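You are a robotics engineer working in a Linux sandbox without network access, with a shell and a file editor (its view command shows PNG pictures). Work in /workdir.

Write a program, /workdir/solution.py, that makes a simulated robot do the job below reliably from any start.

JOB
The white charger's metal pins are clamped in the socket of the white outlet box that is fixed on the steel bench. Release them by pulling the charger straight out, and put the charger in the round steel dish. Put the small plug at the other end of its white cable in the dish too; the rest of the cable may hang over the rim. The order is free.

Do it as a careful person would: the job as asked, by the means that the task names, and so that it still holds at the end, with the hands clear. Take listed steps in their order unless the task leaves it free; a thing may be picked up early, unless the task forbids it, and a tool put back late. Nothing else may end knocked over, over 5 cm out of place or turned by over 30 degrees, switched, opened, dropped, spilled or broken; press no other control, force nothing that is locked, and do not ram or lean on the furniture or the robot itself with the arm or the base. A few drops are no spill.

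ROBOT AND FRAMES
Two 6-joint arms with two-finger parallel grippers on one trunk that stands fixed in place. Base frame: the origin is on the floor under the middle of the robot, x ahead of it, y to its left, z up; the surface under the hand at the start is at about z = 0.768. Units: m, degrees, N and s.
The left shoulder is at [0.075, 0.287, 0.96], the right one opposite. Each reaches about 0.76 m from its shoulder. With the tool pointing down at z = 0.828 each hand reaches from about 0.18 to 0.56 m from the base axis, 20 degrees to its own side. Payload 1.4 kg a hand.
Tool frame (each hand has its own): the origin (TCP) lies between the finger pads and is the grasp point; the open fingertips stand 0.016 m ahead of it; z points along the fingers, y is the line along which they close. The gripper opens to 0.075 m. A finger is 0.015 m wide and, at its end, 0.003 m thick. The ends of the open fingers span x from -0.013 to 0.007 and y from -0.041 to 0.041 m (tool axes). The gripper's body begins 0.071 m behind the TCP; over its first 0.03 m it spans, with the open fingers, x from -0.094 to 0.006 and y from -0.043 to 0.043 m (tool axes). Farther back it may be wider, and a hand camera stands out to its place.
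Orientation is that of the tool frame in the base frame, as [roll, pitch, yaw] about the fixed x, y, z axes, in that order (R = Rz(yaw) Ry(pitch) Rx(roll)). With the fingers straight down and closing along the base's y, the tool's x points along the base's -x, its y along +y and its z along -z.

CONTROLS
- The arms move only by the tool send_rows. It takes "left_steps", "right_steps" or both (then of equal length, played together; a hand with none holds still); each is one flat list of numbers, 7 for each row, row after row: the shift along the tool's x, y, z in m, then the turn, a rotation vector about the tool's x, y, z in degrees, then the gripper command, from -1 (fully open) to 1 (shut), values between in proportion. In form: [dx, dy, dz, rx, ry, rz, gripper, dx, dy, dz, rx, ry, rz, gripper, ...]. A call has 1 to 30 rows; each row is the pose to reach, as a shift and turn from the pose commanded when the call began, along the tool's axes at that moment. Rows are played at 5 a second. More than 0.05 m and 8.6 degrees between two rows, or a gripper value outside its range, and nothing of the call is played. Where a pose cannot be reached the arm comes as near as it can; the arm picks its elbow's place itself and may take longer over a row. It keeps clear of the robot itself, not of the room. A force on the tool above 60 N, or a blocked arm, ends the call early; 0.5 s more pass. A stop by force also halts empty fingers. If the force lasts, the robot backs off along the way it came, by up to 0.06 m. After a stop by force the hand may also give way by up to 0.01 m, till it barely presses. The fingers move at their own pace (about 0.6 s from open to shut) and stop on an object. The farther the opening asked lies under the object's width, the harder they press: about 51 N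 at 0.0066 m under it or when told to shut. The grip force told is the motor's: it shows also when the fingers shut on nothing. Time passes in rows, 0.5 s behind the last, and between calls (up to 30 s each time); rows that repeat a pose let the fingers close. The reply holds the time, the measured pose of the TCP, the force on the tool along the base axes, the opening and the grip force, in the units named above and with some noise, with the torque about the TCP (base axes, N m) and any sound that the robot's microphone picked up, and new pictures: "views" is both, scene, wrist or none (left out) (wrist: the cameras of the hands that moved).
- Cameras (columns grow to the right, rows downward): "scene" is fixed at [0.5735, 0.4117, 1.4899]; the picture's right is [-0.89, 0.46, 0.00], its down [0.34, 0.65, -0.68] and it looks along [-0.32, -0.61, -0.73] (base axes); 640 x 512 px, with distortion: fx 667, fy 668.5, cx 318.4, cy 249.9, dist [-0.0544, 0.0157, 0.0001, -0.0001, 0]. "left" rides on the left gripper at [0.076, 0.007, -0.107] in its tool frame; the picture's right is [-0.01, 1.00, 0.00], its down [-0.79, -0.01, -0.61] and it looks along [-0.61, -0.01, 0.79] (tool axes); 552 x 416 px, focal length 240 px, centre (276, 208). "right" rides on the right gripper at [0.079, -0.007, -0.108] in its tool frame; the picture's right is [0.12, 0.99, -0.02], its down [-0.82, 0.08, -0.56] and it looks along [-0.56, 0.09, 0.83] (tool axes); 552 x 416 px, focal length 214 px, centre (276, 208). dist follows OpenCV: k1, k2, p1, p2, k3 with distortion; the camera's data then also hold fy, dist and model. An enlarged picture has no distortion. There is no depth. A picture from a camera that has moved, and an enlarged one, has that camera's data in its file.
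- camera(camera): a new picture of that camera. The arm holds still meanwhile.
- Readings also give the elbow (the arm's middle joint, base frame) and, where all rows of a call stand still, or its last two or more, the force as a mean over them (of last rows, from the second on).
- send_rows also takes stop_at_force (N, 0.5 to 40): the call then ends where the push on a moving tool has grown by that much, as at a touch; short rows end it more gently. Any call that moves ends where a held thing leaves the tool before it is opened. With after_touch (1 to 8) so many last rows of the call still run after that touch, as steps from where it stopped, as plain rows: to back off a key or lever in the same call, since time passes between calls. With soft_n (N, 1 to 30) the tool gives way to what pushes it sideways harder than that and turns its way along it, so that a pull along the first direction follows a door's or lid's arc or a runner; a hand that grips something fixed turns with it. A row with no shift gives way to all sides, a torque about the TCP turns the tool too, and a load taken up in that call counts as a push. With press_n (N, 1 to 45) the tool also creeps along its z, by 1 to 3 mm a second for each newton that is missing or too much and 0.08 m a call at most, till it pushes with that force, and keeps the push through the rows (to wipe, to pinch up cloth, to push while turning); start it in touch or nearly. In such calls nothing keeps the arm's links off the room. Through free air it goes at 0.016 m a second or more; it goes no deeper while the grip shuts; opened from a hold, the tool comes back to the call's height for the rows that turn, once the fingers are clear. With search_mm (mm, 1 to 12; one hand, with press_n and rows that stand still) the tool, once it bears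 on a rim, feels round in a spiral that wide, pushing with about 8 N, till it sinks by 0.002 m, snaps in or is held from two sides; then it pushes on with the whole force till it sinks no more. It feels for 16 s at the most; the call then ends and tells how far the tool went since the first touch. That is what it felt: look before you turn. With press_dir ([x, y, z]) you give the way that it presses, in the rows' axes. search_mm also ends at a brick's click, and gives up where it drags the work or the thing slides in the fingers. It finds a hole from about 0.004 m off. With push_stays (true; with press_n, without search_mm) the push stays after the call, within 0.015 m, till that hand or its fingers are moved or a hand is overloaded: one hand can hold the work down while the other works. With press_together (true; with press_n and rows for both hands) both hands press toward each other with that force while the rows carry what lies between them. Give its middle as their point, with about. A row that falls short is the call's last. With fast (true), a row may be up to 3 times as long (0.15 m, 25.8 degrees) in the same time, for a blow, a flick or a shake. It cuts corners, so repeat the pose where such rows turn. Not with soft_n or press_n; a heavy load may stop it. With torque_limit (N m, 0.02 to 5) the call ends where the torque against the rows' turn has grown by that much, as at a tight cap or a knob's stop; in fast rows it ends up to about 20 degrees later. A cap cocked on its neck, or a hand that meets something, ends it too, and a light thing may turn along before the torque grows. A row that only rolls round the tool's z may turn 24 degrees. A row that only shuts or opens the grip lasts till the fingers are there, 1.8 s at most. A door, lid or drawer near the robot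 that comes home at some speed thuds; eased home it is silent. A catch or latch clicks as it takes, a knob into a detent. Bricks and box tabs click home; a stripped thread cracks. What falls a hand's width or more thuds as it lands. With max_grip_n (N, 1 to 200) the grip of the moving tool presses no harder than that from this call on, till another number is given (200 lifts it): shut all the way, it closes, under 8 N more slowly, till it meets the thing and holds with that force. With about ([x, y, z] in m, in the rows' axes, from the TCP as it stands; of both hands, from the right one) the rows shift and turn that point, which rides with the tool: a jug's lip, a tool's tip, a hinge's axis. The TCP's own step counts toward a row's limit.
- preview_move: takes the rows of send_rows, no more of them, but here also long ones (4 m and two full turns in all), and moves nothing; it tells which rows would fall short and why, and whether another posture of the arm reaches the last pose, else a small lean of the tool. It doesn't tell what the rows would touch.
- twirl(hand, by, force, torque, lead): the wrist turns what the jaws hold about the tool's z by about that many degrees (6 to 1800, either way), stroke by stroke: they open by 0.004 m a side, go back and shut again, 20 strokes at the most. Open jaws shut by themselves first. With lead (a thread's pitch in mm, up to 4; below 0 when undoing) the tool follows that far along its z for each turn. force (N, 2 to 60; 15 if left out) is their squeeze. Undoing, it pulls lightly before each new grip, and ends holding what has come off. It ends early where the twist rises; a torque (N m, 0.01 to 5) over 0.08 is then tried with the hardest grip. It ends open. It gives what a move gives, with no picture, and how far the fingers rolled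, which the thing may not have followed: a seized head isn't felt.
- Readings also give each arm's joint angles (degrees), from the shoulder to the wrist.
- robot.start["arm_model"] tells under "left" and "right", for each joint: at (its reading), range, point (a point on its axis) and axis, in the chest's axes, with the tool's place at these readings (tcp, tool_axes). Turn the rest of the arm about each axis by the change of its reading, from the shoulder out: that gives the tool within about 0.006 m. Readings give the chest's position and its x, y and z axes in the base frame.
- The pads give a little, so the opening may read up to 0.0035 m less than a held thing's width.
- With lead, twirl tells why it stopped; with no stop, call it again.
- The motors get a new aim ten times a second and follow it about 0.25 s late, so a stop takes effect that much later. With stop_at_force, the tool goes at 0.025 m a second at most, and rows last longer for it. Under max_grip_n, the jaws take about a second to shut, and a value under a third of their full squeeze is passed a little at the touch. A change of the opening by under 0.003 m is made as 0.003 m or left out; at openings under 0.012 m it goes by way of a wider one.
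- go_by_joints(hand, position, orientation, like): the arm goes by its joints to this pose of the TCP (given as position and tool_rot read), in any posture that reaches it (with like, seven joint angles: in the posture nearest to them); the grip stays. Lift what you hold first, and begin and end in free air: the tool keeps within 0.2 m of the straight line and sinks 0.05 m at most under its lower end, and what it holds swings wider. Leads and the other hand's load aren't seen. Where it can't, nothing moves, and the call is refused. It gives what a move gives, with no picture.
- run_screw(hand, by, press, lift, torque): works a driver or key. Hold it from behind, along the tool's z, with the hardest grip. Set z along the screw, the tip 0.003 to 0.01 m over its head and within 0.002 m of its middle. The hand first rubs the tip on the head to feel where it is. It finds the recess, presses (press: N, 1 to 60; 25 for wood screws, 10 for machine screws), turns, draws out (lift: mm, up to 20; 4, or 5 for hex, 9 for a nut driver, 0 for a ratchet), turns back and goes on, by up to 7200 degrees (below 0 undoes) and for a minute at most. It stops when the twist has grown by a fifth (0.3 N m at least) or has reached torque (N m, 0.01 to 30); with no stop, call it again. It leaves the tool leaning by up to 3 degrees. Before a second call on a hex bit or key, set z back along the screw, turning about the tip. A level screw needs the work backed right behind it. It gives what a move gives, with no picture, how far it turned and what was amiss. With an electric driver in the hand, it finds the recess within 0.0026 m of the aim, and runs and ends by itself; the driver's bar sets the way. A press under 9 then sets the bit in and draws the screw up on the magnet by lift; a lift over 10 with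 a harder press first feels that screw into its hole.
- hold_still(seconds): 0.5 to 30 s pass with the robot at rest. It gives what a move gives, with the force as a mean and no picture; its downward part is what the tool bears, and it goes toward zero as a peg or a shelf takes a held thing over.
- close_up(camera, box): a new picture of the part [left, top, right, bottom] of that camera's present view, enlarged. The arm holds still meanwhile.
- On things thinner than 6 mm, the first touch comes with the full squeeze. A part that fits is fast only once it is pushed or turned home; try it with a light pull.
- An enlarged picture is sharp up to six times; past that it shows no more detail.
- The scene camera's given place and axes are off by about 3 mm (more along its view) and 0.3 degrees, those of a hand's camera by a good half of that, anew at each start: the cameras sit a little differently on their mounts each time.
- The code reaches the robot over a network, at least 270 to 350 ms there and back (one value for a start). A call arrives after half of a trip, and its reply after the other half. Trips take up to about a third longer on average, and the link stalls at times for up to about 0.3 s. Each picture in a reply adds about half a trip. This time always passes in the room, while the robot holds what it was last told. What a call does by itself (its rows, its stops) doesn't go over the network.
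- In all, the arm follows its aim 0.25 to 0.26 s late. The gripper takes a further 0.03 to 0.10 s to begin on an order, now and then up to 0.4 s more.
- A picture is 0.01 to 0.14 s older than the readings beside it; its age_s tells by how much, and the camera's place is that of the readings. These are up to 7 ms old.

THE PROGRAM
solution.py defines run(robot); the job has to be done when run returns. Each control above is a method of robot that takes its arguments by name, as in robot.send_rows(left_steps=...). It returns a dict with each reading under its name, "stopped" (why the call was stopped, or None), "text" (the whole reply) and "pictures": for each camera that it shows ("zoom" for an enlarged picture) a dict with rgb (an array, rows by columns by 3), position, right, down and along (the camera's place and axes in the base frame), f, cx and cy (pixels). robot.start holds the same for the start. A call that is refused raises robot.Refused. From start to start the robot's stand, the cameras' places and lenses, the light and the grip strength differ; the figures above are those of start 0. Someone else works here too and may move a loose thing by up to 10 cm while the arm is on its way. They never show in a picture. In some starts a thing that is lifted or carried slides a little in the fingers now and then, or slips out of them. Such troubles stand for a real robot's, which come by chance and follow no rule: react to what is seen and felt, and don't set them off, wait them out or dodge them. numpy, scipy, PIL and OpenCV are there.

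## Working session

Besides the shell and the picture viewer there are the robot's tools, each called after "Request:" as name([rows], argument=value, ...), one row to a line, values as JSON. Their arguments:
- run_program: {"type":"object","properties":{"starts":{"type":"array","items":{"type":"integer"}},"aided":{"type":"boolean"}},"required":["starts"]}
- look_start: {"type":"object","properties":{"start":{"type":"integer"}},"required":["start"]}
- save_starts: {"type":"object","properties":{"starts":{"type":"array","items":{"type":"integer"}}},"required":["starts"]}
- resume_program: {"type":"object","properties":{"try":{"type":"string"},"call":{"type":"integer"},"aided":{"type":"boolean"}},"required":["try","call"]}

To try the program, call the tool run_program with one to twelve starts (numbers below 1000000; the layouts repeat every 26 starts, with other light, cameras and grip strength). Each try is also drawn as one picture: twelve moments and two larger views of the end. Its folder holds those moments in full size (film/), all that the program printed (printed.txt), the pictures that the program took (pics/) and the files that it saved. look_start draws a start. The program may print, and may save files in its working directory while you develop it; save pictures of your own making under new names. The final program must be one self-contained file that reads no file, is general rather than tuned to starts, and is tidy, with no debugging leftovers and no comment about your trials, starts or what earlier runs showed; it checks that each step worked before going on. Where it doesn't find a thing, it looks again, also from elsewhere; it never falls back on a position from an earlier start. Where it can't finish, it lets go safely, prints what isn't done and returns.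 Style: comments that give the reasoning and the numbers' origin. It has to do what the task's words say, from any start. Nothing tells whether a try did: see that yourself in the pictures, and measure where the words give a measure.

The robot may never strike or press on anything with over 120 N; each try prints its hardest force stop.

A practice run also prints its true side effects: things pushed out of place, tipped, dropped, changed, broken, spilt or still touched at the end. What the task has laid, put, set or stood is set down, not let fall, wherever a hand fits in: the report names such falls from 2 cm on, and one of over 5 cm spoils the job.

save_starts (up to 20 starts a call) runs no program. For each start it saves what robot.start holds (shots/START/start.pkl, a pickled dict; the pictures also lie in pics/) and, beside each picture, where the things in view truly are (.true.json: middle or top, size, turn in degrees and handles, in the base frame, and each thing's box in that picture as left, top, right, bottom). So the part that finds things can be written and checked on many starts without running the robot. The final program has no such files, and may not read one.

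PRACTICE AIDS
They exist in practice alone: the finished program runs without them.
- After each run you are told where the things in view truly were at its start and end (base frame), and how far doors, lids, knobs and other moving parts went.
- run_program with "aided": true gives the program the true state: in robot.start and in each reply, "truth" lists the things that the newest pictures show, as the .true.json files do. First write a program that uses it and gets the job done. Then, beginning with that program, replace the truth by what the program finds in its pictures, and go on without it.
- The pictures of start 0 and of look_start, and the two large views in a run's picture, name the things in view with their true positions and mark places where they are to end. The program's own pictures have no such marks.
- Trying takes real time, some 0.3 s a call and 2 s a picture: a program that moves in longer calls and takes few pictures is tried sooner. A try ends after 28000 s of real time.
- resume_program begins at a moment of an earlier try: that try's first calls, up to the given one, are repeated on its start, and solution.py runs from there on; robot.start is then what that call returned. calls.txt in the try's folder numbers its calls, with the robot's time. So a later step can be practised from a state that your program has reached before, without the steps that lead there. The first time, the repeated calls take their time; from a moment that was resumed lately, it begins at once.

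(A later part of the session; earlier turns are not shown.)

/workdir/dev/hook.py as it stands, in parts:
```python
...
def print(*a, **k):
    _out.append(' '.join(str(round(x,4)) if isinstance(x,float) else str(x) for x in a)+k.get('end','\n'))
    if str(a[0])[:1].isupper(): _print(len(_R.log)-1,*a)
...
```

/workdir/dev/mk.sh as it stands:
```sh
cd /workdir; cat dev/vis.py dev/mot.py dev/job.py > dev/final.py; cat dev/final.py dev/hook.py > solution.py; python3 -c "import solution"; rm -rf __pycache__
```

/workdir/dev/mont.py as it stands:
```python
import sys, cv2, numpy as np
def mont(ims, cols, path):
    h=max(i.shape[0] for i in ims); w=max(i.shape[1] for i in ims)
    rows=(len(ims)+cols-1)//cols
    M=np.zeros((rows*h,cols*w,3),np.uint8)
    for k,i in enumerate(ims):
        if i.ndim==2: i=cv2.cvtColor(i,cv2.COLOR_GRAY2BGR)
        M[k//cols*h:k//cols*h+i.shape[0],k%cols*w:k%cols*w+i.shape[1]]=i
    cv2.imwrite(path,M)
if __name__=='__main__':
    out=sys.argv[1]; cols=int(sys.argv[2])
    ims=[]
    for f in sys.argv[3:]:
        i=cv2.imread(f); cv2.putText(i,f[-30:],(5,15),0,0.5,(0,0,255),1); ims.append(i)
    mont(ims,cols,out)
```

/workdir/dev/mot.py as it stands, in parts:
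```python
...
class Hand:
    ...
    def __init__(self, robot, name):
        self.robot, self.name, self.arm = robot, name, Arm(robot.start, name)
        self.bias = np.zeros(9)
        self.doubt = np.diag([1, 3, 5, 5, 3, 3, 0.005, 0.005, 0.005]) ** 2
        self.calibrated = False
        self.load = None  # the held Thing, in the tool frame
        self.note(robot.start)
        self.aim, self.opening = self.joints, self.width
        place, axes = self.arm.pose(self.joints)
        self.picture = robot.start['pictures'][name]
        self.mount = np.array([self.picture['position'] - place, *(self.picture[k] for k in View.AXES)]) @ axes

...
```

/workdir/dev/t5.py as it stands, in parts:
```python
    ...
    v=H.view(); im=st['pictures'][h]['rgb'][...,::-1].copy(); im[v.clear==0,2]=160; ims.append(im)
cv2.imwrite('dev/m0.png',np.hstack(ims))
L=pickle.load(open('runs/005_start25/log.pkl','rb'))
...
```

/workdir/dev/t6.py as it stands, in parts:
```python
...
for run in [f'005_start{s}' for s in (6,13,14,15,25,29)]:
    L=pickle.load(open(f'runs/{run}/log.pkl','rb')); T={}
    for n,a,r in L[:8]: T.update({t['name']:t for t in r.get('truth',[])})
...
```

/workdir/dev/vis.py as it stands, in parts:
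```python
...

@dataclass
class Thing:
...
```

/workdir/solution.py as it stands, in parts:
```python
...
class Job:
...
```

Request:
run_program(starts=[25], aided=true)

```text
start 25: the program crashed; ended at 0 s after 0 calls; force stops 0; side effects: none; picture: runs/009_start25/film.png
truly, at the start (base frame, m): white charger middle [0.333, 0.036, 0.82], turned 140.0 degrees; steel parts dish middle [0.474, -0.114, 0.788], turned 140.0 degrees; charging plug middle [0.482, -0.014, 0.772], turned -128.0 degrees; white charging lead middle [0.421, 0.148, 0.774]; black pry stick middle [0.652, 0.045, 0.772], turned 169.0 degrees; small dust brush middle [0.63, -0.004, 0.772], turned -14.0 degrees
truly, at the end (base frame, m): white charger middle [0.333, 0.036, 0.82], turned 140.0 degrees; steel parts dish middle [0.474, -0.114, 0.788], turned 140.0 degrees; charging plug middle [0.482, -0.014, 0.772], turned -128.0 degrees; white charging lead middle [0.421, 0.148, 0.774]; black pry stick middle [0.652, 0.045, 0.772], turned 169.0 degrees; small dust brush middle [0.63, -0.004, 0.772], turned -14.0 degrees
cpu 0
Traceback (most recent call last):
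  File "solution.py", line 1017, in run
    _run(_R)
    ~~~~^^^^
  File "solution.py", line 968, in run
    job = Job(robot)
  File "solution.py", line 599, in __init__
    self.hands = [Hand(robot, 'left'), Hand(robot, 'right')]
                  ~~~~^^^^^^^^^^^^^^^
  File "solution.py", line 453, in __init__
    self.robot, self.name, self.arm = robot, name, Arm(robot.start, name)
                                                   ~~~^^^^^^^^^^^^^^^^^^^
  File "solution.py", line 410, in __init__
    self.low, self.high = np.sort(self.solve(tcp, tool)[0][:, None] + sense[:, None] * travel).T
                                  ~~~~~~~~~~^^^^^^^^^^^
  File "solution.py", line 427, in solve
    angles = [np.radians(bearing(flat)), lift, bend, pitch - lift - bend, np.arcsin(dot(finger, side)), spin]
                         ~~~~~~~^^^^^^
  File "solution.py", line 30, in bearing
    return np.degrees(np.arctan2(v[..., 1], v[..., 0]))
                                 ~^^^^^^^^
TypeError: 'function' object is not subscriptable
```

```bash
cd /workdir; sed -i 's/angles = \[np.radians(bearing(flat)), lift/angles = [np.arctan2(-side[..., 0], side[..., 1]), lift/' dev/mot.py; sh dev/mk.sh; python3 -c "
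from solution import *
import pickle
class R: start=pickle.load(open('shots/3/start.pkl','rb'))
j=Job(R)"; rm -rf __pycache__
```

```text
(no output)
```

Request:
run_program(starts=[25], aided=true)

```text
start 25: the program crashed; ended at 9 s after 4 calls; force stops 0; side effects: none; picture: runs/010_start25/film.png
truly, at the start (base frame, m): white charger middle [0.333, 0.036, 0.82], turned 140.0 degrees; steel parts dish middle [0.474, -0.114, 0.788], turned 140.0 degrees; charging plug middle [0.482, -0.014, 0.772], turned -128.0 degrees; white charging lead middle [0.421, 0.148, 0.774]; black pry stick middle [0.652, 0.045, 0.772], turned 169.0 degrees; small dust brush middle [0.63, -0.004, 0.772], turned -14.0 degrees
truly, at the end (base frame, m): white charger middle [0.333, 0.036, 0.82], turned 140.0 degrees; steel parts dish middle [0.474, -0.114, 0.788], turned 140.0 degrees; charging plug middle [0.482, -0.014, 0.772], turned -128.0 degrees; white charging lead middle [0.421, 0.148, 0.774]; screen cleaner bottle middle [0.601, -0.504, 0.823], turned 141.0 degrees
truly, parts that move: spray button slides from 0 (shut) to 5 (open) mm: -0 at the start, -0 to -0 on the way, -0 at the end
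cpu 2
Traceback (most recent call last):
  File "solution.py", line 1017, in run
    _run(_R)
    ~~~~^^^^
  File "solution.py", line 969, in run
    job.do()
    ~~~~~~^^
  File "solution.py", line 955, in do
    self.last_seen[CHARGER] = Thing(CHARGER.shapes[0], self.outlet.to_base(SEAT), self.outlet.axes)
    ~~~~~~~~~~~~~~^^^^^^^^^
TypeError: unhashable type: 'Kind'
```

```bash
cd /workdir; sed -i 's/^@dataclass$/@dataclass(eq=False)/' dev/vis.py; sh dev/mk.sh
```

```text
(no output)
```

Request:
run_program(starts=[25], aided=true)

```text
start 25: the program ran to its end; ended at 159 s after 86 calls; force stops 0; side effects: none; picture: runs/011_start25/film.png
truly, at the start (base frame, m): white charger middle [0.333, 0.036, 0.82], turned 140.0 degrees; steel parts dish middle [0.474, -0.114, 0.788], turned 140.0 degrees; charging plug middle [0.482, -0.014, 0.772], turned -128.0 degrees; white charging lead middle [0.421, 0.148, 0.774]; black pry stick middle [0.652, 0.045, 0.772], turned 169.0 degrees; small dust brush middle [0.63, -0.004, 0.772], turned -14.0 degrees
truly, at the end (base frame, m): white charger middle [0.462, -0.13, 0.795], turned -171.0 degrees; steel parts dish middle [0.474, -0.116, 0.788], turned 140.0 degrees; charging plug middle [0.5, -0.123, 0.788], turned -165.0 degrees; screen cleaner bottle middle [0.601, -0.504, 0.823], turned 141.0 degrees
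truly, parts that move: spray button slides from 0 (shut) to 5 (open) mm: -0 at the start, -0 to -0 on the way, -0 at the end
cpu 20
```

```bash
cd /workdir; cat runs/011_start25/trace.txt
```

```text
3-3 search outlet box 0.6 scene 0.58 err [-0.3 -2.5 -2.3] yaw 0 tilt 90
5-5 search dish 0.6 scene 0.49 err [ 0.8 -4.1 -1.4] yaw 0 tilt 0
6-6 search plug 0.6 scene 0.4 err [-1.9 -1.1 -2.9] yaw 1 tilt 90
8 sight right 0.45 [ 0.1 -0.3  1.  -2.2  0.  -3.3] [-2.1  0.2 -1. ] miss [ -1.1 -10.    3.2] [-1.5  0.8  3.2] box err [-0.1 -2.5 -2.4] yaw 1 tilt 90
10-10 search plug 0.02 right 0.37 err [ 3.7  3.2 -2.9] yaw 1 tilt 90
13-13 search plug 0.02 right 0.37 err [ 2.2  6.5 -2.9] yaw 2 tilt 90
15 touch_down 8 2.8 hd/roll/lean [144.    2.3 -15.1]
23 shut right 0.0105 hd/roll/lean [144.2   1.3 -15.4]
set plug 0.1
27-27 search dish 0.02 right 0.62 err [ 4.9 -1.6 -1.2] yaw 0 tilt 0
30 touch_down 8 0.8 hd/roll/lean [109.7  -5.5 -10.4]
41-41 search plug 0.06 right 0.34 err [ 0.9  4.9 -6.4] yaw -5 tilt 72
44-44 search dish 0.6 scene 0.49 err [ 0.4 -4.2 -1.5] yaw 0 tilt 0
48 sight right 0.56 [ 0.3  1.  -0.7 -1.7 -0.  -3.6] [-4.2 -2.  -3.7] miss [ 1.7 -1.5  6. ] [ 0.  -0.   0.1] box err [-0.1 -2.5 -2.4] yaw 1 tilt 90
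51 sight right 0.47 [ 0.8  0.7 -0.1 -2.2 -1.3 -3.8] [-6.3 -2.2 -1.9] miss [ 1.5  1.1 -1.7] [ 1.4  2.3 -0.2] box err [-0.1 -2.5 -2.4] yaw 1 tilt 90
54 shut right 0.0372 hd/roll/lean [50.6  0.3  3.8]
tug 8 None tug 11 None tug 14 None tug 17 None tug 20 None tug 23 None    heard 63 pop
tug 26 pop set charger -0.0
67-67 search dish 0.02 right 0.57 err [ 3.7 -4.4 -0.9] yaw 0 tilt 0
70 touch_down 8 -2.7 hd/roll/lean [99.8 -0.2  5.1]
81-82 search plug 0.06 right 0.3 err [-0.8 -0.2 -6.4] yaw -7 tilt 71
84-84 search charger 0.06 right 0.43 err [-0.1 -4.3 -3.9] yaw -1 tilt 89
left: []
```

View /workdir/runs/011_start25/film.png

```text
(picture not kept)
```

Request:
run_program(starts=[6,13,14,15,11,22,29,10], aided=true)

```text
start 6: the program ran to its end; ended at 271 s after 146 calls; force stops 0; side effects: none; picture: runs/012_start6/film.png
truly, at the start (base frame, m): white charger middle [0.451, 0.439, 0.828], turned 128.0 degrees; steel parts dish middle [0.559, 0.263, 0.798], turned 128.0 degrees; charging plug middle [0.623, 0.433, 0.779], turned -178.0 degrees; spray button middle [0.563, -0.169, 0.9], slid to -0.0 (shut 0.0, open 0.005); screen cleaner bottle middle [0.563, -0.169, 0.831], turned 139.0 degrees
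truly, at the end (base frame, m): white charger middle [0.547, 0.25, 0.804], turned -178.0 degrees; steel parts dish middle [0.559, 0.263, 0.798], turned 128.0 degrees; charging plug middle [0.588, 0.24, 0.796], turned 175.0 degrees; white charging lead middle [0.587, 0.397, 0.793]; spray button middle [0.563, -0.169, 0.9], slid to -0.0 (shut 0.0, open 0.005); screen cleaner bottle middle [0.563, -0.169, 0.831], turned 139.0 degrees
truly, parts that move: spray button slides from 0 (shut) to 5 (open) mm: -0 at the start, -0 to -0 on the way, -0 at the end
cpu 97

start 13: the program ran to its end; ended at 591 s after 306 calls; force stops 0; side effects: none; picture: runs/012_start13/film.png
truly, at the start (base frame, m): white charger middle [0.549, 0.3, 0.828], turned 92.0 degrees; steel parts dish middle [0.531, 0.094, 0.797], turned 92.0 degrees; charging plug middle [0.647, 0.162, 0.779], turned 175.0 degrees; spray button middle [0.272, -0.233, 0.899], slid to -0.0 (shut 0.0, open 0.005); screen cleaner bottle middle [0.272, -0.233, 0.831], turned 85.0 degrees; magnifying glass middle [0.596, -0.188, 0.785], turned -127.0 degrees
truly, at the end (base frame, m): white charger middle [0.519, 0.094, 0.803], turned 140.0 degrees; steel parts dish middle [0.531, 0.094, 0.797], turned 92.0 degrees; charging plug middle [0.546, 0.064, 0.796], turned 158.0 degrees; spray button middle [0.272, -0.233, 0.899], slid to -0.0 (shut 0.0, open 0.005); screen cleaner bottle middle [0.272, -0.233, 0.831], turned 85.0 degrees
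truly, parts that move: spray button slides from 0 (shut) to 5 (open) mm: -0 at the start, -0 to -0 on the way, -0 at the end
27 With the plug: the fingers shut to 0.0027 m, not on the 0.0114 m wide body.
47 With the plug: the fingers shut to 0.0027 m, not on the 0.0114 m wide body.
67 With the plug: the fingers shut to 0.0058 m, not on the 0.0114 m wide body.
92 With the plug: stopped in row 9 (left hand): the held thing left the tool; the commanded pose is now the measured one.
252 With the plug: a pose was out of reach.
304 With the plug: a pose was out of reach.
cpu 179

start 14: the program ran to its end; ended at 176 s after 90 calls; force stops 0; side effects: none; picture: runs/012_start14/film.png
truly, at the start (base frame, m): white charger middle [0.41, -0.114, 0.827], turned -140.0 degrees; steel parts dish middle [0.581, 0.001, 0.796], turned -140.0 degrees; charging plug middle [0.441, 0.075, 0.779], turned -3.0 degrees; white charging lead middle [0.317, 0.007, 0.781]; black pry stick middle [0.41, 0.26, 0.778], turned -153.0 degrees; small dust brush middle [0.499, 0.13, 0.779], turned 86.0 degrees; blue opening pick middle [0.495, 0.247, 0.776], turned -122.0 degrees; green phone middle [0.427, 0.435, 0.782], turned 128.0 degrees; white sim card middle [0.547, 0.367, 0.776], turned -74.0 degrees; yellow sim card middle [0.577, 0.372, 0.776], turned -155.0 degrees; new phone battery middle [0.612, 0.352, 0.778], turned -104.0 degrees
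truly, at the end (base frame, m): white charger middle [0.569, -0.008, 0.807], turned -162.0 degrees; steel parts dish middle [0.581, 0.001, 0.796], turned -140.0 degrees; charging plug middle [0.606, 0.02, 0.793], turned -12.0 degrees; rear frame middle [0.287, 0.595, 0.784], turned -143.0 degrees; opened phone middle [0.287, 0.595, 0.781], turned -143.0 degrees; green phone middle [0.427, 0.435, 0.782], turned 128.0 degrees; table mat middle [0.376, 0.544, 0.776], turned -140.0 degrees; black pry stick middle [0.41, 0.26, 0.778], turned -153.0 degrees; white sim card middle [0.547, 0.367, 0.776], turned -74.0 degrees; blue opening pick middle [0.495, 0.247, 0.776], turned -122.0 degrees; yellow sim card middle [0.577, 0.372, 0.776], turned -155.0 degrees; black glasses middle [0.562, 0.624, 0.796], turned -96.0 degrees; new phone battery middle [0.612, 0.352, 0.778], turned -104.0 degrees; black glasses left arm middle [0.566, 0.619, 0.784], turned to -0.0 degrees (shut 0.0, open 84.0); small dust brush middle [0.498, 0.131, 0.779], turned 85.0 degrees; red glasses middle [0.527, 0.69, 0.796], turned -109.0 degrees
truly, parts that move: black glasses left arm turns from 0 (shut) to 84 (open) degrees: -0 at the start, -0 to -0 on the way, -0 at the end
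cpu 24

start 15: the program ran to its end; ended at 240 s after 129 calls; force stops 0; side effects: none; picture: runs/012_start15/film.png
truly, at the start (base frame, m): white charger middle [0.468, -0.038, 0.812], turned -130.0 degrees; steel parts dish middle [0.618, 0.104, 0.78], turned -130.0 degrees; charging plug middle [0.458, 0.162, 0.764], turned -62.0 degrees; white charging lead middle [0.35, 0.069, 0.766]; small dust brush middle [0.526, 0.266, 0.764], turned 88.0 degrees; black pry stick middle [0.481, 0.365, 0.763], turned -131.0 degrees; blue opening pick middle [0.561, 0.335, 0.761], turned -73.0 degrees; yellow sim card middle [0.551, 0.374, 0.761], turned 171.0 degrees; green phone middle [0.392, 0.505, 0.767], turned 138.0 degrees
truly, at the end (base frame, m): white charger middle [0.624, 0.086, 0.787], turned -113.0 degrees; steel parts dish middle [0.617, 0.104, 0.78], turned -130.0 degrees; charging plug middle [0.635, 0.125, 0.778], turned -90.0 degrees; precision screwdriver middle [0.159, 0.589, 0.767], turned 1.0 degrees; green phone middle [0.392, 0.505, 0.767], turned 138.0 degrees; table mat middle [0.324, 0.604, 0.761], turned -130.0 degrees; rear frame middle [0.227, 0.64, 0.769], turned -133.0 degrees; opened phone middle [0.227, 0.64, 0.766], turned -133.0 degrees; black pry stick middle [0.481, 0.365, 0.763], turned -131.0 degrees; yellow sim card middle [0.551, 0.374, 0.761], turned 171.0 degrees; small dust brush middle [0.526, 0.266, 0.764], turned 88.0 degrees; blue opening pick middle [0.561, 0.335, 0.761], turned -73.0 degrees; new phone battery middle [0.588, 0.512, 0.762], turned -134.0 degrees; white charging lead middle [0.467, 0.121, 0.775]; white sim card middle [0.614, 0.42, 0.761], turned -154.0 degrees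; black glasses middle [0.493, 0.714, 0.781], turned -86.0 degrees
truly, parts that move: spray button slides from 0 (shut) to 5 (open) mm: -0 at the start, -0 to -0 on the way, -0 at the end
cpu 30

start 11: the program ran to its end; ended at 167 s after 92 calls; force stops 0; side effects: none; picture: runs/012_start11/film.png
truly, at the start (base frame, m): white charger middle [0.317, -0.057, 0.819], turned 131.0 degrees; steel parts dish middle [0.433, -0.228, 0.786], turned 131.0 degrees; charging plug middle [0.405, -0.057, 0.77], turned 163.0 degrees; white charging lead middle [0.448, 0.026, 0.773]; small dust brush middle [0.642, -0.175, 0.771], turned -64.0 degrees; broken orange pick middle [0.712, -0.277, 0.767], turned -91.0 degrees
truly, at the end (base frame, m): white charger middle [0.417, -0.239, 0.794], turned 176.0 degrees; steel parts dish middle [0.431, -0.23, 0.786], turned 129.0 degrees; charging plug middle [0.458, -0.238, 0.784], turned 177.0 degrees; screen cleaner bottle middle [0.45, -0.651, 0.822], turned -170.0 degrees
cpu 29

start 22: the program ran to its end; ended at 186 s after 96 calls; force stops 0; side effects: none; picture: runs/012_start22/film.png
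truly, at the start (base frame, m): white charger middle [0.417, -0.132, 0.813], turned -141.0 degrees; steel parts dish middle [0.591, -0.022, 0.781], turned -141.0 degrees; charging plug middle [0.429, -0.052, 0.765], turned 4.0 degrees; white charging lead middle [0.367, -0.025, 0.767]; black pry stick middle [0.457, 0.199, 0.764], turned -124.0 degrees; small dust brush middle [0.496, 0.134, 0.765], turned 61.0 degrees; yellow sim card middle [0.584, 0.287, 0.762], turned 175.0 degrees; blue opening pick middle [0.612, 0.233, 0.762], turned -131.0 degrees; green phone middle [0.447, 0.416, 0.768], turned 127.0 degrees; white sim card middle [0.584, 0.352, 0.762], turned -151.0 degrees
truly, at the end (base frame, m): white charger middle [0.582, -0.042, 0.79], turned -157.0 degrees; steel parts dish middle [0.591, -0.022, 0.781], turned -141.0 degrees; charging plug middle [0.606, 0.004, 0.777], turned -8.0 degrees; table mat middle [0.399, 0.526, 0.762], turned -141.0 degrees; green phone middle [0.447, 0.416, 0.768], turned 127.0 degrees; black pry stick middle [0.457, 0.199, 0.764], turned -124.0 degrees; white sim card middle [0.584, 0.352, 0.762], turned -151.0 degrees; yellow sim card middle [0.584, 0.287, 0.762], turned 175.0 degrees
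cpu 30

start 29: the program ran to its end; ended at 553 s after 271 calls; force stops 0; side effects: none; picture: runs/012_start29/film.png
truly, at the start (base frame, m): white charger middle [0.391, -0.016, 0.812], turned 133.0 degrees; steel parts dish middle [0.514, -0.181, 0.781], turned 133.0 degrees; charging plug middle [0.494, -0.028, 0.764], turned -179.0 degrees; white charging lead middle [0.511, 0.076, 0.767]
truly, at the end (base frame, m): white charger middle [0.391, -0.016, 0.812], turned 133.0 degrees; steel parts dish middle [0.514, -0.181, 0.781], turned 133.0 degrees; charging plug middle [0.535, -0.205, 0.781], turned -178.0 degrees
truly, parts that move: spray button slides from 0 (shut) to 5 (open) mm: -0 at the start, -0 to -0 on the way, -0 at the end
83 With the plug: a pose was out of reach.
114 With the plug: a pose was out of reach.
145 With the plug: a pose was out of reach.
176 With the plug: a pose was out of reach.
207 With the plug: a pose was out of reach.
238 With the plug: a pose was out of reach.
269 With the plug: a pose was out of reach.
cpu 260

start 10: the program ran to its end; ended at 698 s after 404 calls; force stops 0; side effects: none; picture: runs/012_start10/film.png
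truly, at the start (base frame, m): white charger middle [0.476, 0.419, 0.822], turned 97.0 degrees; steel parts dish middle [0.476, 0.212, 0.793], turned 97.0 degrees; charging plug middle [0.541, 0.293, 0.774], turned -112.0 degrees; spray button middle [0.238, -0.173, 0.894], slid to -0.0 (shut 0.0, open 0.005); screen cleaner bottle middle [0.238, -0.173, 0.825], turned 48.0 degrees; magnifying glass middle [0.591, -0.109, 0.78], turned -153.0 degrees; microfibre cloth middle [0.65, -0.482, 0.773], its own corners [[0.833, -0.631, 0.774], [0.799, -0.309, 0.775], [0.477, -0.338, 0.773], [0.512, -0.659, 0.776]], 100% lying open; blue phone back cover middle [0.716, -0.175, 0.774], turned 136.0 degrees; broken orange pick middle [0.653, -0.001, 0.771], turned 63.0 degrees; new phone battery middle [0.736, -0.052, 0.772], turned 105.0 degrees
truly, at the end (base frame, m): white charger middle [0.465, 0.204, 0.807], turned 137.0 degrees; steel parts dish middle [0.476, 0.212, 0.793], turned 97.0 degrees; charging plug middle [0.464, 0.179, 0.789], turned -155.0 degrees; spray button middle [0.238, -0.173, 0.894], slid to -0.0 (shut 0.0, open 0.005); screen cleaner bottle middle [0.238, -0.173, 0.825], turned 48.0 degrees; white charging lead middle [0.555, 0.328, 0.789]
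truly, parts that move: spray button slides from 0 (shut) to 5 (open) mm: -0 at the start, -0 to -0 on the way, -0 at the end
155 With the plug: nothing to touch where it was expected.
202 With the plug: the fingers shut to 0.0000 m, not on the 0.0114 m wide body.
solution.py:745: RuntimeWarning: invalid value encountered in arccos
  lean_there = np.degrees(np.arccos(-there[2, 2]))  # gripped with this lean, it will arrive level
251 With the plug: the fingers shut to 0.0000 m, not on the 0.0114 m wide body.
299 With the plug: nothing to touch where it was expected.
347 With the plug: the fingers shut to 0.0000 m, not on the 0.0114 m wide body.
402 With the plug: nothing to touch where it was expected.
cpu 297
```

```bash
cd /workdir; for s in 6 13 29 10; do echo == $s; grep -v -E "search (dish|outlet)|sight|^set" runs/012_start$s/trace.txt | sed 's/tug [0-9]* None //g; s/hd.roll.lean//; s/  */ /g' | cut -c1-130 | head -32; done
```

```text
== 6
22-22 search plug 0.6 scene 0.41 err [-4.5 11.8 1.6] yaw -1 tilt 90
26-26 search plug 0.02 left 0.44 err [ 2.9 17.5 1.6] yaw 1 tilt 90
29-29 search plug 0.02 left 0.46 err [ 2.4 17.6 1.6] yaw 0 tilt 90
33 touch_down 7 6.0 [-97.9 12.5 -10.2]
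40 shut left 0.0105 [-97.9 12.5 -10.2]
48 touch_down 8 6.8 [-99.9 6.1 9.8]
59-60 search plug 0.06 left 0.26 err [ 5.5 19.2 -2.9] yaw -0 tilt 90
73 shut left 0.0372 [37.7 -0.2 3.8]
 heard 81 pop
tug 23 pop set charger 0.2
88 touch_down 8 -0.7 [90.3 3.9 4.6]
99-100 search plug 0.06 left None true [0.588, 0.24, 0.796] 175.0 tilt 90
102-102 search charger 0.06 left 0.41 err [-0.6 10.8 -1.4] yaw -2 tilt 89
106-146 search plug 0.6 scene 0.29 err [-8.2 8.7 -2.9] yaw 4 tilt 90
left: []
== 13
10-10 search plug 0.6 scene 0.41 err [ 0.7 4. -2.2] yaw -1 tilt 90
14-14 search plug 0.02 left 0.49 err [ 7.1 6. -2.2] yaw -0 tilt 90
17-17 search plug 0.02 left 0.4 err [ 6.1 6.7 -2.2] yaw -0 tilt 90
20 touch_down 7 4.2 [ 95.2 -17.9 -5.3]
With the plug: the fingers shut to 0.0027 m, not on the 0.0114 m wide body.
32-32 search plug 0.6 scene 0.39 err [-0.3 3.9 -2.2] yaw 1 tilt 90
34-34 search plug 0.02 left 0.43 err [ 4.7 6.6 -2.2] yaw -1 tilt 90
37-37 search plug 0.02 left 0.38 err [ 5.5 10. -2.2] yaw 0 tilt 90
40 touch_down 7 3.8 [105.5 -15. -15.9]
With the plug: the fingers shut to 0.0027 m, not on the 0.0114 m wide body.
52-52 search plug 0.6 scene 0.42 err [-0.7 3.3 -2.2] yaw 0 tilt 90
54-54 search plug 0.02 left 0.44 err [ 3.8 6.2 -2.2] yaw -0 tilt 90
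57-57 search plug 0.02 left 0.3 err [ 6. 10.9 -2.2] yaw 0 tilt 90
60 touch_down 7 4.0 [103.2 -18.2 -15.2]
With the plug: the fingers shut to 0.0058 m, not on the 0.0114 m wide body.
72-72 search plug 0.6 scene 0.43 err [-0.1 3.2 -2.2] yaw 0 tilt 90
74-74 search plug 0.02 left 0.42 err [ 5.8 5.8 -2.2] yaw -2 tilt 90
78-78 search plug 0.02 left 0.4 err [ 4.8 6.4 -2.2] yaw 0 tilt 90
82 touch_down 7 4.5 [-77.5 18.1 40.2]
89 shut left 0.01 [-77.6 17.8 40.1]
 STOP 92 stopped in row 9 (left hand): the held thing left the tool; the commanded pose is now the measured one
With the plug: stopped in row 9 (left hand): the held thing left the tool; the commanded pose is now the measured one.
98-123 search plug 0.6 scene 0.28 err [ 0.1 4.2 -2.2] yaw -1 tilt 90
125-125 search plug 0.02 left 0.29 err [-0.2 2.8 -2.2] yaw -2 tilt 90
128-128 search plug 0.02 left 0.22 err [ 6.1 6.1 -2.2] yaw 0 tilt 90
135 touch_down 10 3.0 [-77.1 10.3 41. ]
145 shut left 0.0112 [-77.2 10.2 41.2]
152 touch_down 7 3.7 [-109.9 5.4 41. ]
162-163 search plug 0.06 left 0.27 err [ 4.3 -3.2 -6.7] yaw -11 tilt 74
178 shut left 0.0373 [ 1.7 -0.1 10.3]
 heard 187 pop
tug 26 pop set charger -0.3
== 29
6-6 search plug 0.6 scene 0.4 err [-6.7 -4.9 -4.2] yaw -1 tilt 90
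10-10 search plug 0.02 right 0.45 err [-3.7 -6.3 -4.2] yaw -1 tilt 90
13-13 search plug 0.02 right 0.34 err [-3.9 -3.9 -4.2] yaw -0 tilt 90
17 touch_down 7 5.8 [91.4 -3.3 5.1]
24 shut right 0.0103 [91.3 -2.6 5. ]
31 touch_down 7 4.6 [89.9 -0. 0.2]
41-42 search plug 0.06 right None true [0.535, -0.205, 0.781] -178.0 tilt 84
46-76 search plug 0.6 scene 0.26 err [-318.4 215.4 -21.2] yaw 37 tilt 84
78-78 search plug 0.02 right None true [0.535, -0.205, 0.781] -178.0 tilt 84
79-81 search plug 0.12 scene 0.25 err [-318.3 215.2 -21.2] yaw 38 tilt 84
With the plug: a pose was out of reach.
87-107 search plug 0.6 scene 0.24 err [-319.4 216.2 -21.2] yaw 37 tilt 84
109-109 search plug 0.02 right None true [0.535, -0.205, 0.781] -178.0 tilt 84
110-112 search plug 0.12 scene 0.25 err [-318.3 215.2 -21.2] yaw 38 tilt 84
With the plug: a pose was out of reach.
118-138 search plug 0.6 scene 0.25 err [-319.4 215.6 -21.2] yaw 34 tilt 84
140-140 search plug 0.02 right None true [0.535, -0.205, 0.781] -178.0 tilt 84
141-143 search plug 0.12 scene 0.24 err [-318.2 215.2 -21.2] yaw 38 tilt 84
With the plug: a pose was out of reach.
149-169 search plug 0.6 scene 0.26 err [-318.3 215.2 -21.2] yaw 38 tilt 84
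171-171 search plug 0.02 right None true [0.535, -0.205, 0.781] -178.0 tilt 84
172-174 search plug 0.12 scene 0.26 err [-318.4 215.2 -21.2] yaw 38 tilt 84
With the plug: a pose was out of reach.
180-200 search plug 0.6 scene 0.26 err [-318.2 215.2 -21.2] yaw 37 tilt 84
202-202 search plug 0.02 right None true [0.535, -0.205, 0.781] -178.0 tilt 84
203-205 search plug 0.12 scene 0.26 err [-319.3 216.3 -21.2] yaw 38 tilt 84
With the plug: a pose was out of reach.
211-231 search plug 0.6 scene 0.25 err [-318.3 215.1 -21.2] yaw 37 tilt 84
233-233 search plug 0.02 right None true [0.535, -0.205, 0.781] -178.0 tilt 84
234-236 search plug 0.12 scene 0.24 err [-319.3 216.3 -21.2] yaw 38 tilt 84
With the plug: a pose was out of reach.
242-262 search plug 0.6 scene 0.25 err [-319.5 216.1 -21.2] yaw 37 tilt 84
== 10
20-20 search plug 0.6 scene 0.35 err [ 0.4 -0.2 -2.5] yaw 0 tilt 90
24-24 search plug 0.02 left 0.33 err [-1.2 -0.4 -2.5] yaw 0 tilt 90
27-27 search plug 0.02 left 0.28 err [ 0.1 -1.8 -2.5] yaw 0 tilt 90
29 touch_down 9 8.6 [-21.8 -2.4 6.1]
38 shut left 0.0102 [-21.7 -0.9 6.1]
45 touch_down 8 9.9 [-59.5 -9.8 14.9]
56-56 search plug 0.06 left 0.39 err [ 3. 2. -7.] yaw -1 tilt 78
72 shut left 0.0378 [6.8 1.3 4.6]
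 heard 79 pop
tug 20 pop set charger 0.4
86 touch_down 7 14.9 [49.9 4.5 4.6]
96-97 search plug 0.06 left None true [0.464, 0.179, 0.789] -155.0 tilt 92
99-99 search charger 0.06 left 0.36 err [ 0.7 -4.1 -13.5] yaw 2 tilt 80
103-134 search plug 0.6 scene 0.24 err [192.7 407.9 -17.5] yaw -116 tilt 92
136-136 search plug 0.02 left None true [0.464, 0.179, 0.789] -155.0 tilt 92
137-138 search plug 0.12 scene 0.24 err [192. 408.5 -17.5] yaw -117 tilt 92
141-141 search plug 0.02 left None true [0.464, 0.179, 0.789] -155.0 tilt 92
142-143 search plug 0.12 scene 0.24 err [192.3 408.2 -17.5] yaw -117 tilt 92
With the plug: nothing to touch where it was expected.
159-183 search plug 0.6 scene 0.25 err [192.1 408.3 -17.5] yaw -117 tilt 92
185-185 search plug 0.02 left None true [0.464, 0.179, 0.789] -155.0 tilt 92
186-187 search plug 0.12 scene 0.26 err [192.2 408. -17.5] yaw -117 tilt 92
190-190 search plug 0.02 left None true [0.464, 0.179, 0.789] -155.0 tilt 92
191-192 search plug 0.12 scene 0.23 err [192.2 368. -17.5] yaw -111 tilt 92
195 touch_down 7 2.6 [ 4. 6. 40.4]
With the plug: the fingers shut to 0.0000 m, not on the 0.0114 m wide body.
207-231 search plug 0.6 scene 0.24 err [192.3 408.1 -17.5] yaw -117 tilt 92
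233-233 search plug 0.02 left None true [0.464, 0.179, 0.789] -155.0 tilt 92
234-235 search plug 0.12 scene 0.25 err [192.3 408.1 -17.5] yaw -117 tilt 92
238-238 search plug 0.02 left None true [0.464, 0.179, 0.789] -155.0 tilt 92
239-240 search plug 0.12 scene 0.25 err [192.2 408.3 -17.5] yaw -117 tilt 92
247 touch_down 4 -0.1 [139.3 5.6 5.9]
```

```bash
cd /workdir; cat > dev/mkset.py <<'EOF'
import pickle,glob,os,sys,numpy as np
os.makedirs('dev/set',exist_ok=True)
for d in sorted(glob.glob('runs/*/looks.pkl')):
    run=d.split('/')[1]; out=f'dev/set/{run}.pkl'
    if os.path.exists(out): continue
    L=pickle.load(open(f'runs/{run}/log.pkl','rb')); S=[]; seen=[]
    for n,kind,eye,axes,clear,low,high,T in pickle.load(open(d,'rb')):
        if not T: continue
        p=dict(L[n][2]['pictures']['zoom']); p.update(position=eye,right=axes[0],down=axes[1],along=axes[2])
        key=np.r_[eye,(low+high)/2/3,T.get('charging plug',{'centre':[0,0,0]})['centre'],T.get('white charger',{'centre':[0,0,0]})['centre'],len(kind)+(kind=='dish')]
        if any(np.abs(key-k).max()<0.012 for k in seen): continue
        seen.append(key)
        S.append(dict(run=run,n=n,kind=kind,pic=p,clear=clear,low=low,high=high,cam=L[n][1]['camera'],T={k:T[k] for k in ('charging plug','white charger','steel parts dish') if k in T}))
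    pickle.dump(S,open(out,'wb')); print(run,len(S))
EOF
python3 dev/mkset.py; cat > dev/show.py <<'EOF'
import sys; sys.path.insert(0,'dev')
import pickle,cv2,glob,numpy as np
from mont import mont
ims=[]; cache={}
for a in sys.argv[2:]:
    run,n=a.split(':'); run=glob.glob('runs/'+run.replace('s','_start'))[0]
    if run not in cache: cache={run:pickle.load(open(run+'/log.pkl','rb'))}
    for k in n.split(','):
        im=list(cache[run][int(k)][2]['pictures'].values())[0]['rgb'][...,::-1].copy(); im=cv2.resize(im,(520,416),interpolation=cv2.INTER_AREA) if im.shape[0]>416 else im
        cv2.putText(im,run[5:]+':'+k,(5,15),0,0.5,(0,0,255),1); ims.append(im)
mont(ims,int(sys.argv[1]),'dev/m0.png')
EOF
grep -E "search plug 0.06" runs/012_start13/trace.txt; python3 dev/show.py 3 012s29:41,79 012s6:99 012s10:96,137 012s13:128
```

```text
009_start25 0
010_start25 1
011_start25 12
012_start10 85
012_start11 17
012_start13 113
012_start14 13
012_start15 18
012_start22 16
012_start29 55
012_start6 71
162-163 search plug 0.06 left 0.27 err [ 4.3 -3.2 -6.7] yaw -11 tilt 74
205-206 search plug 0.06 left None true [0.546, 0.064, 0.796] 158.0 tilt 87
```

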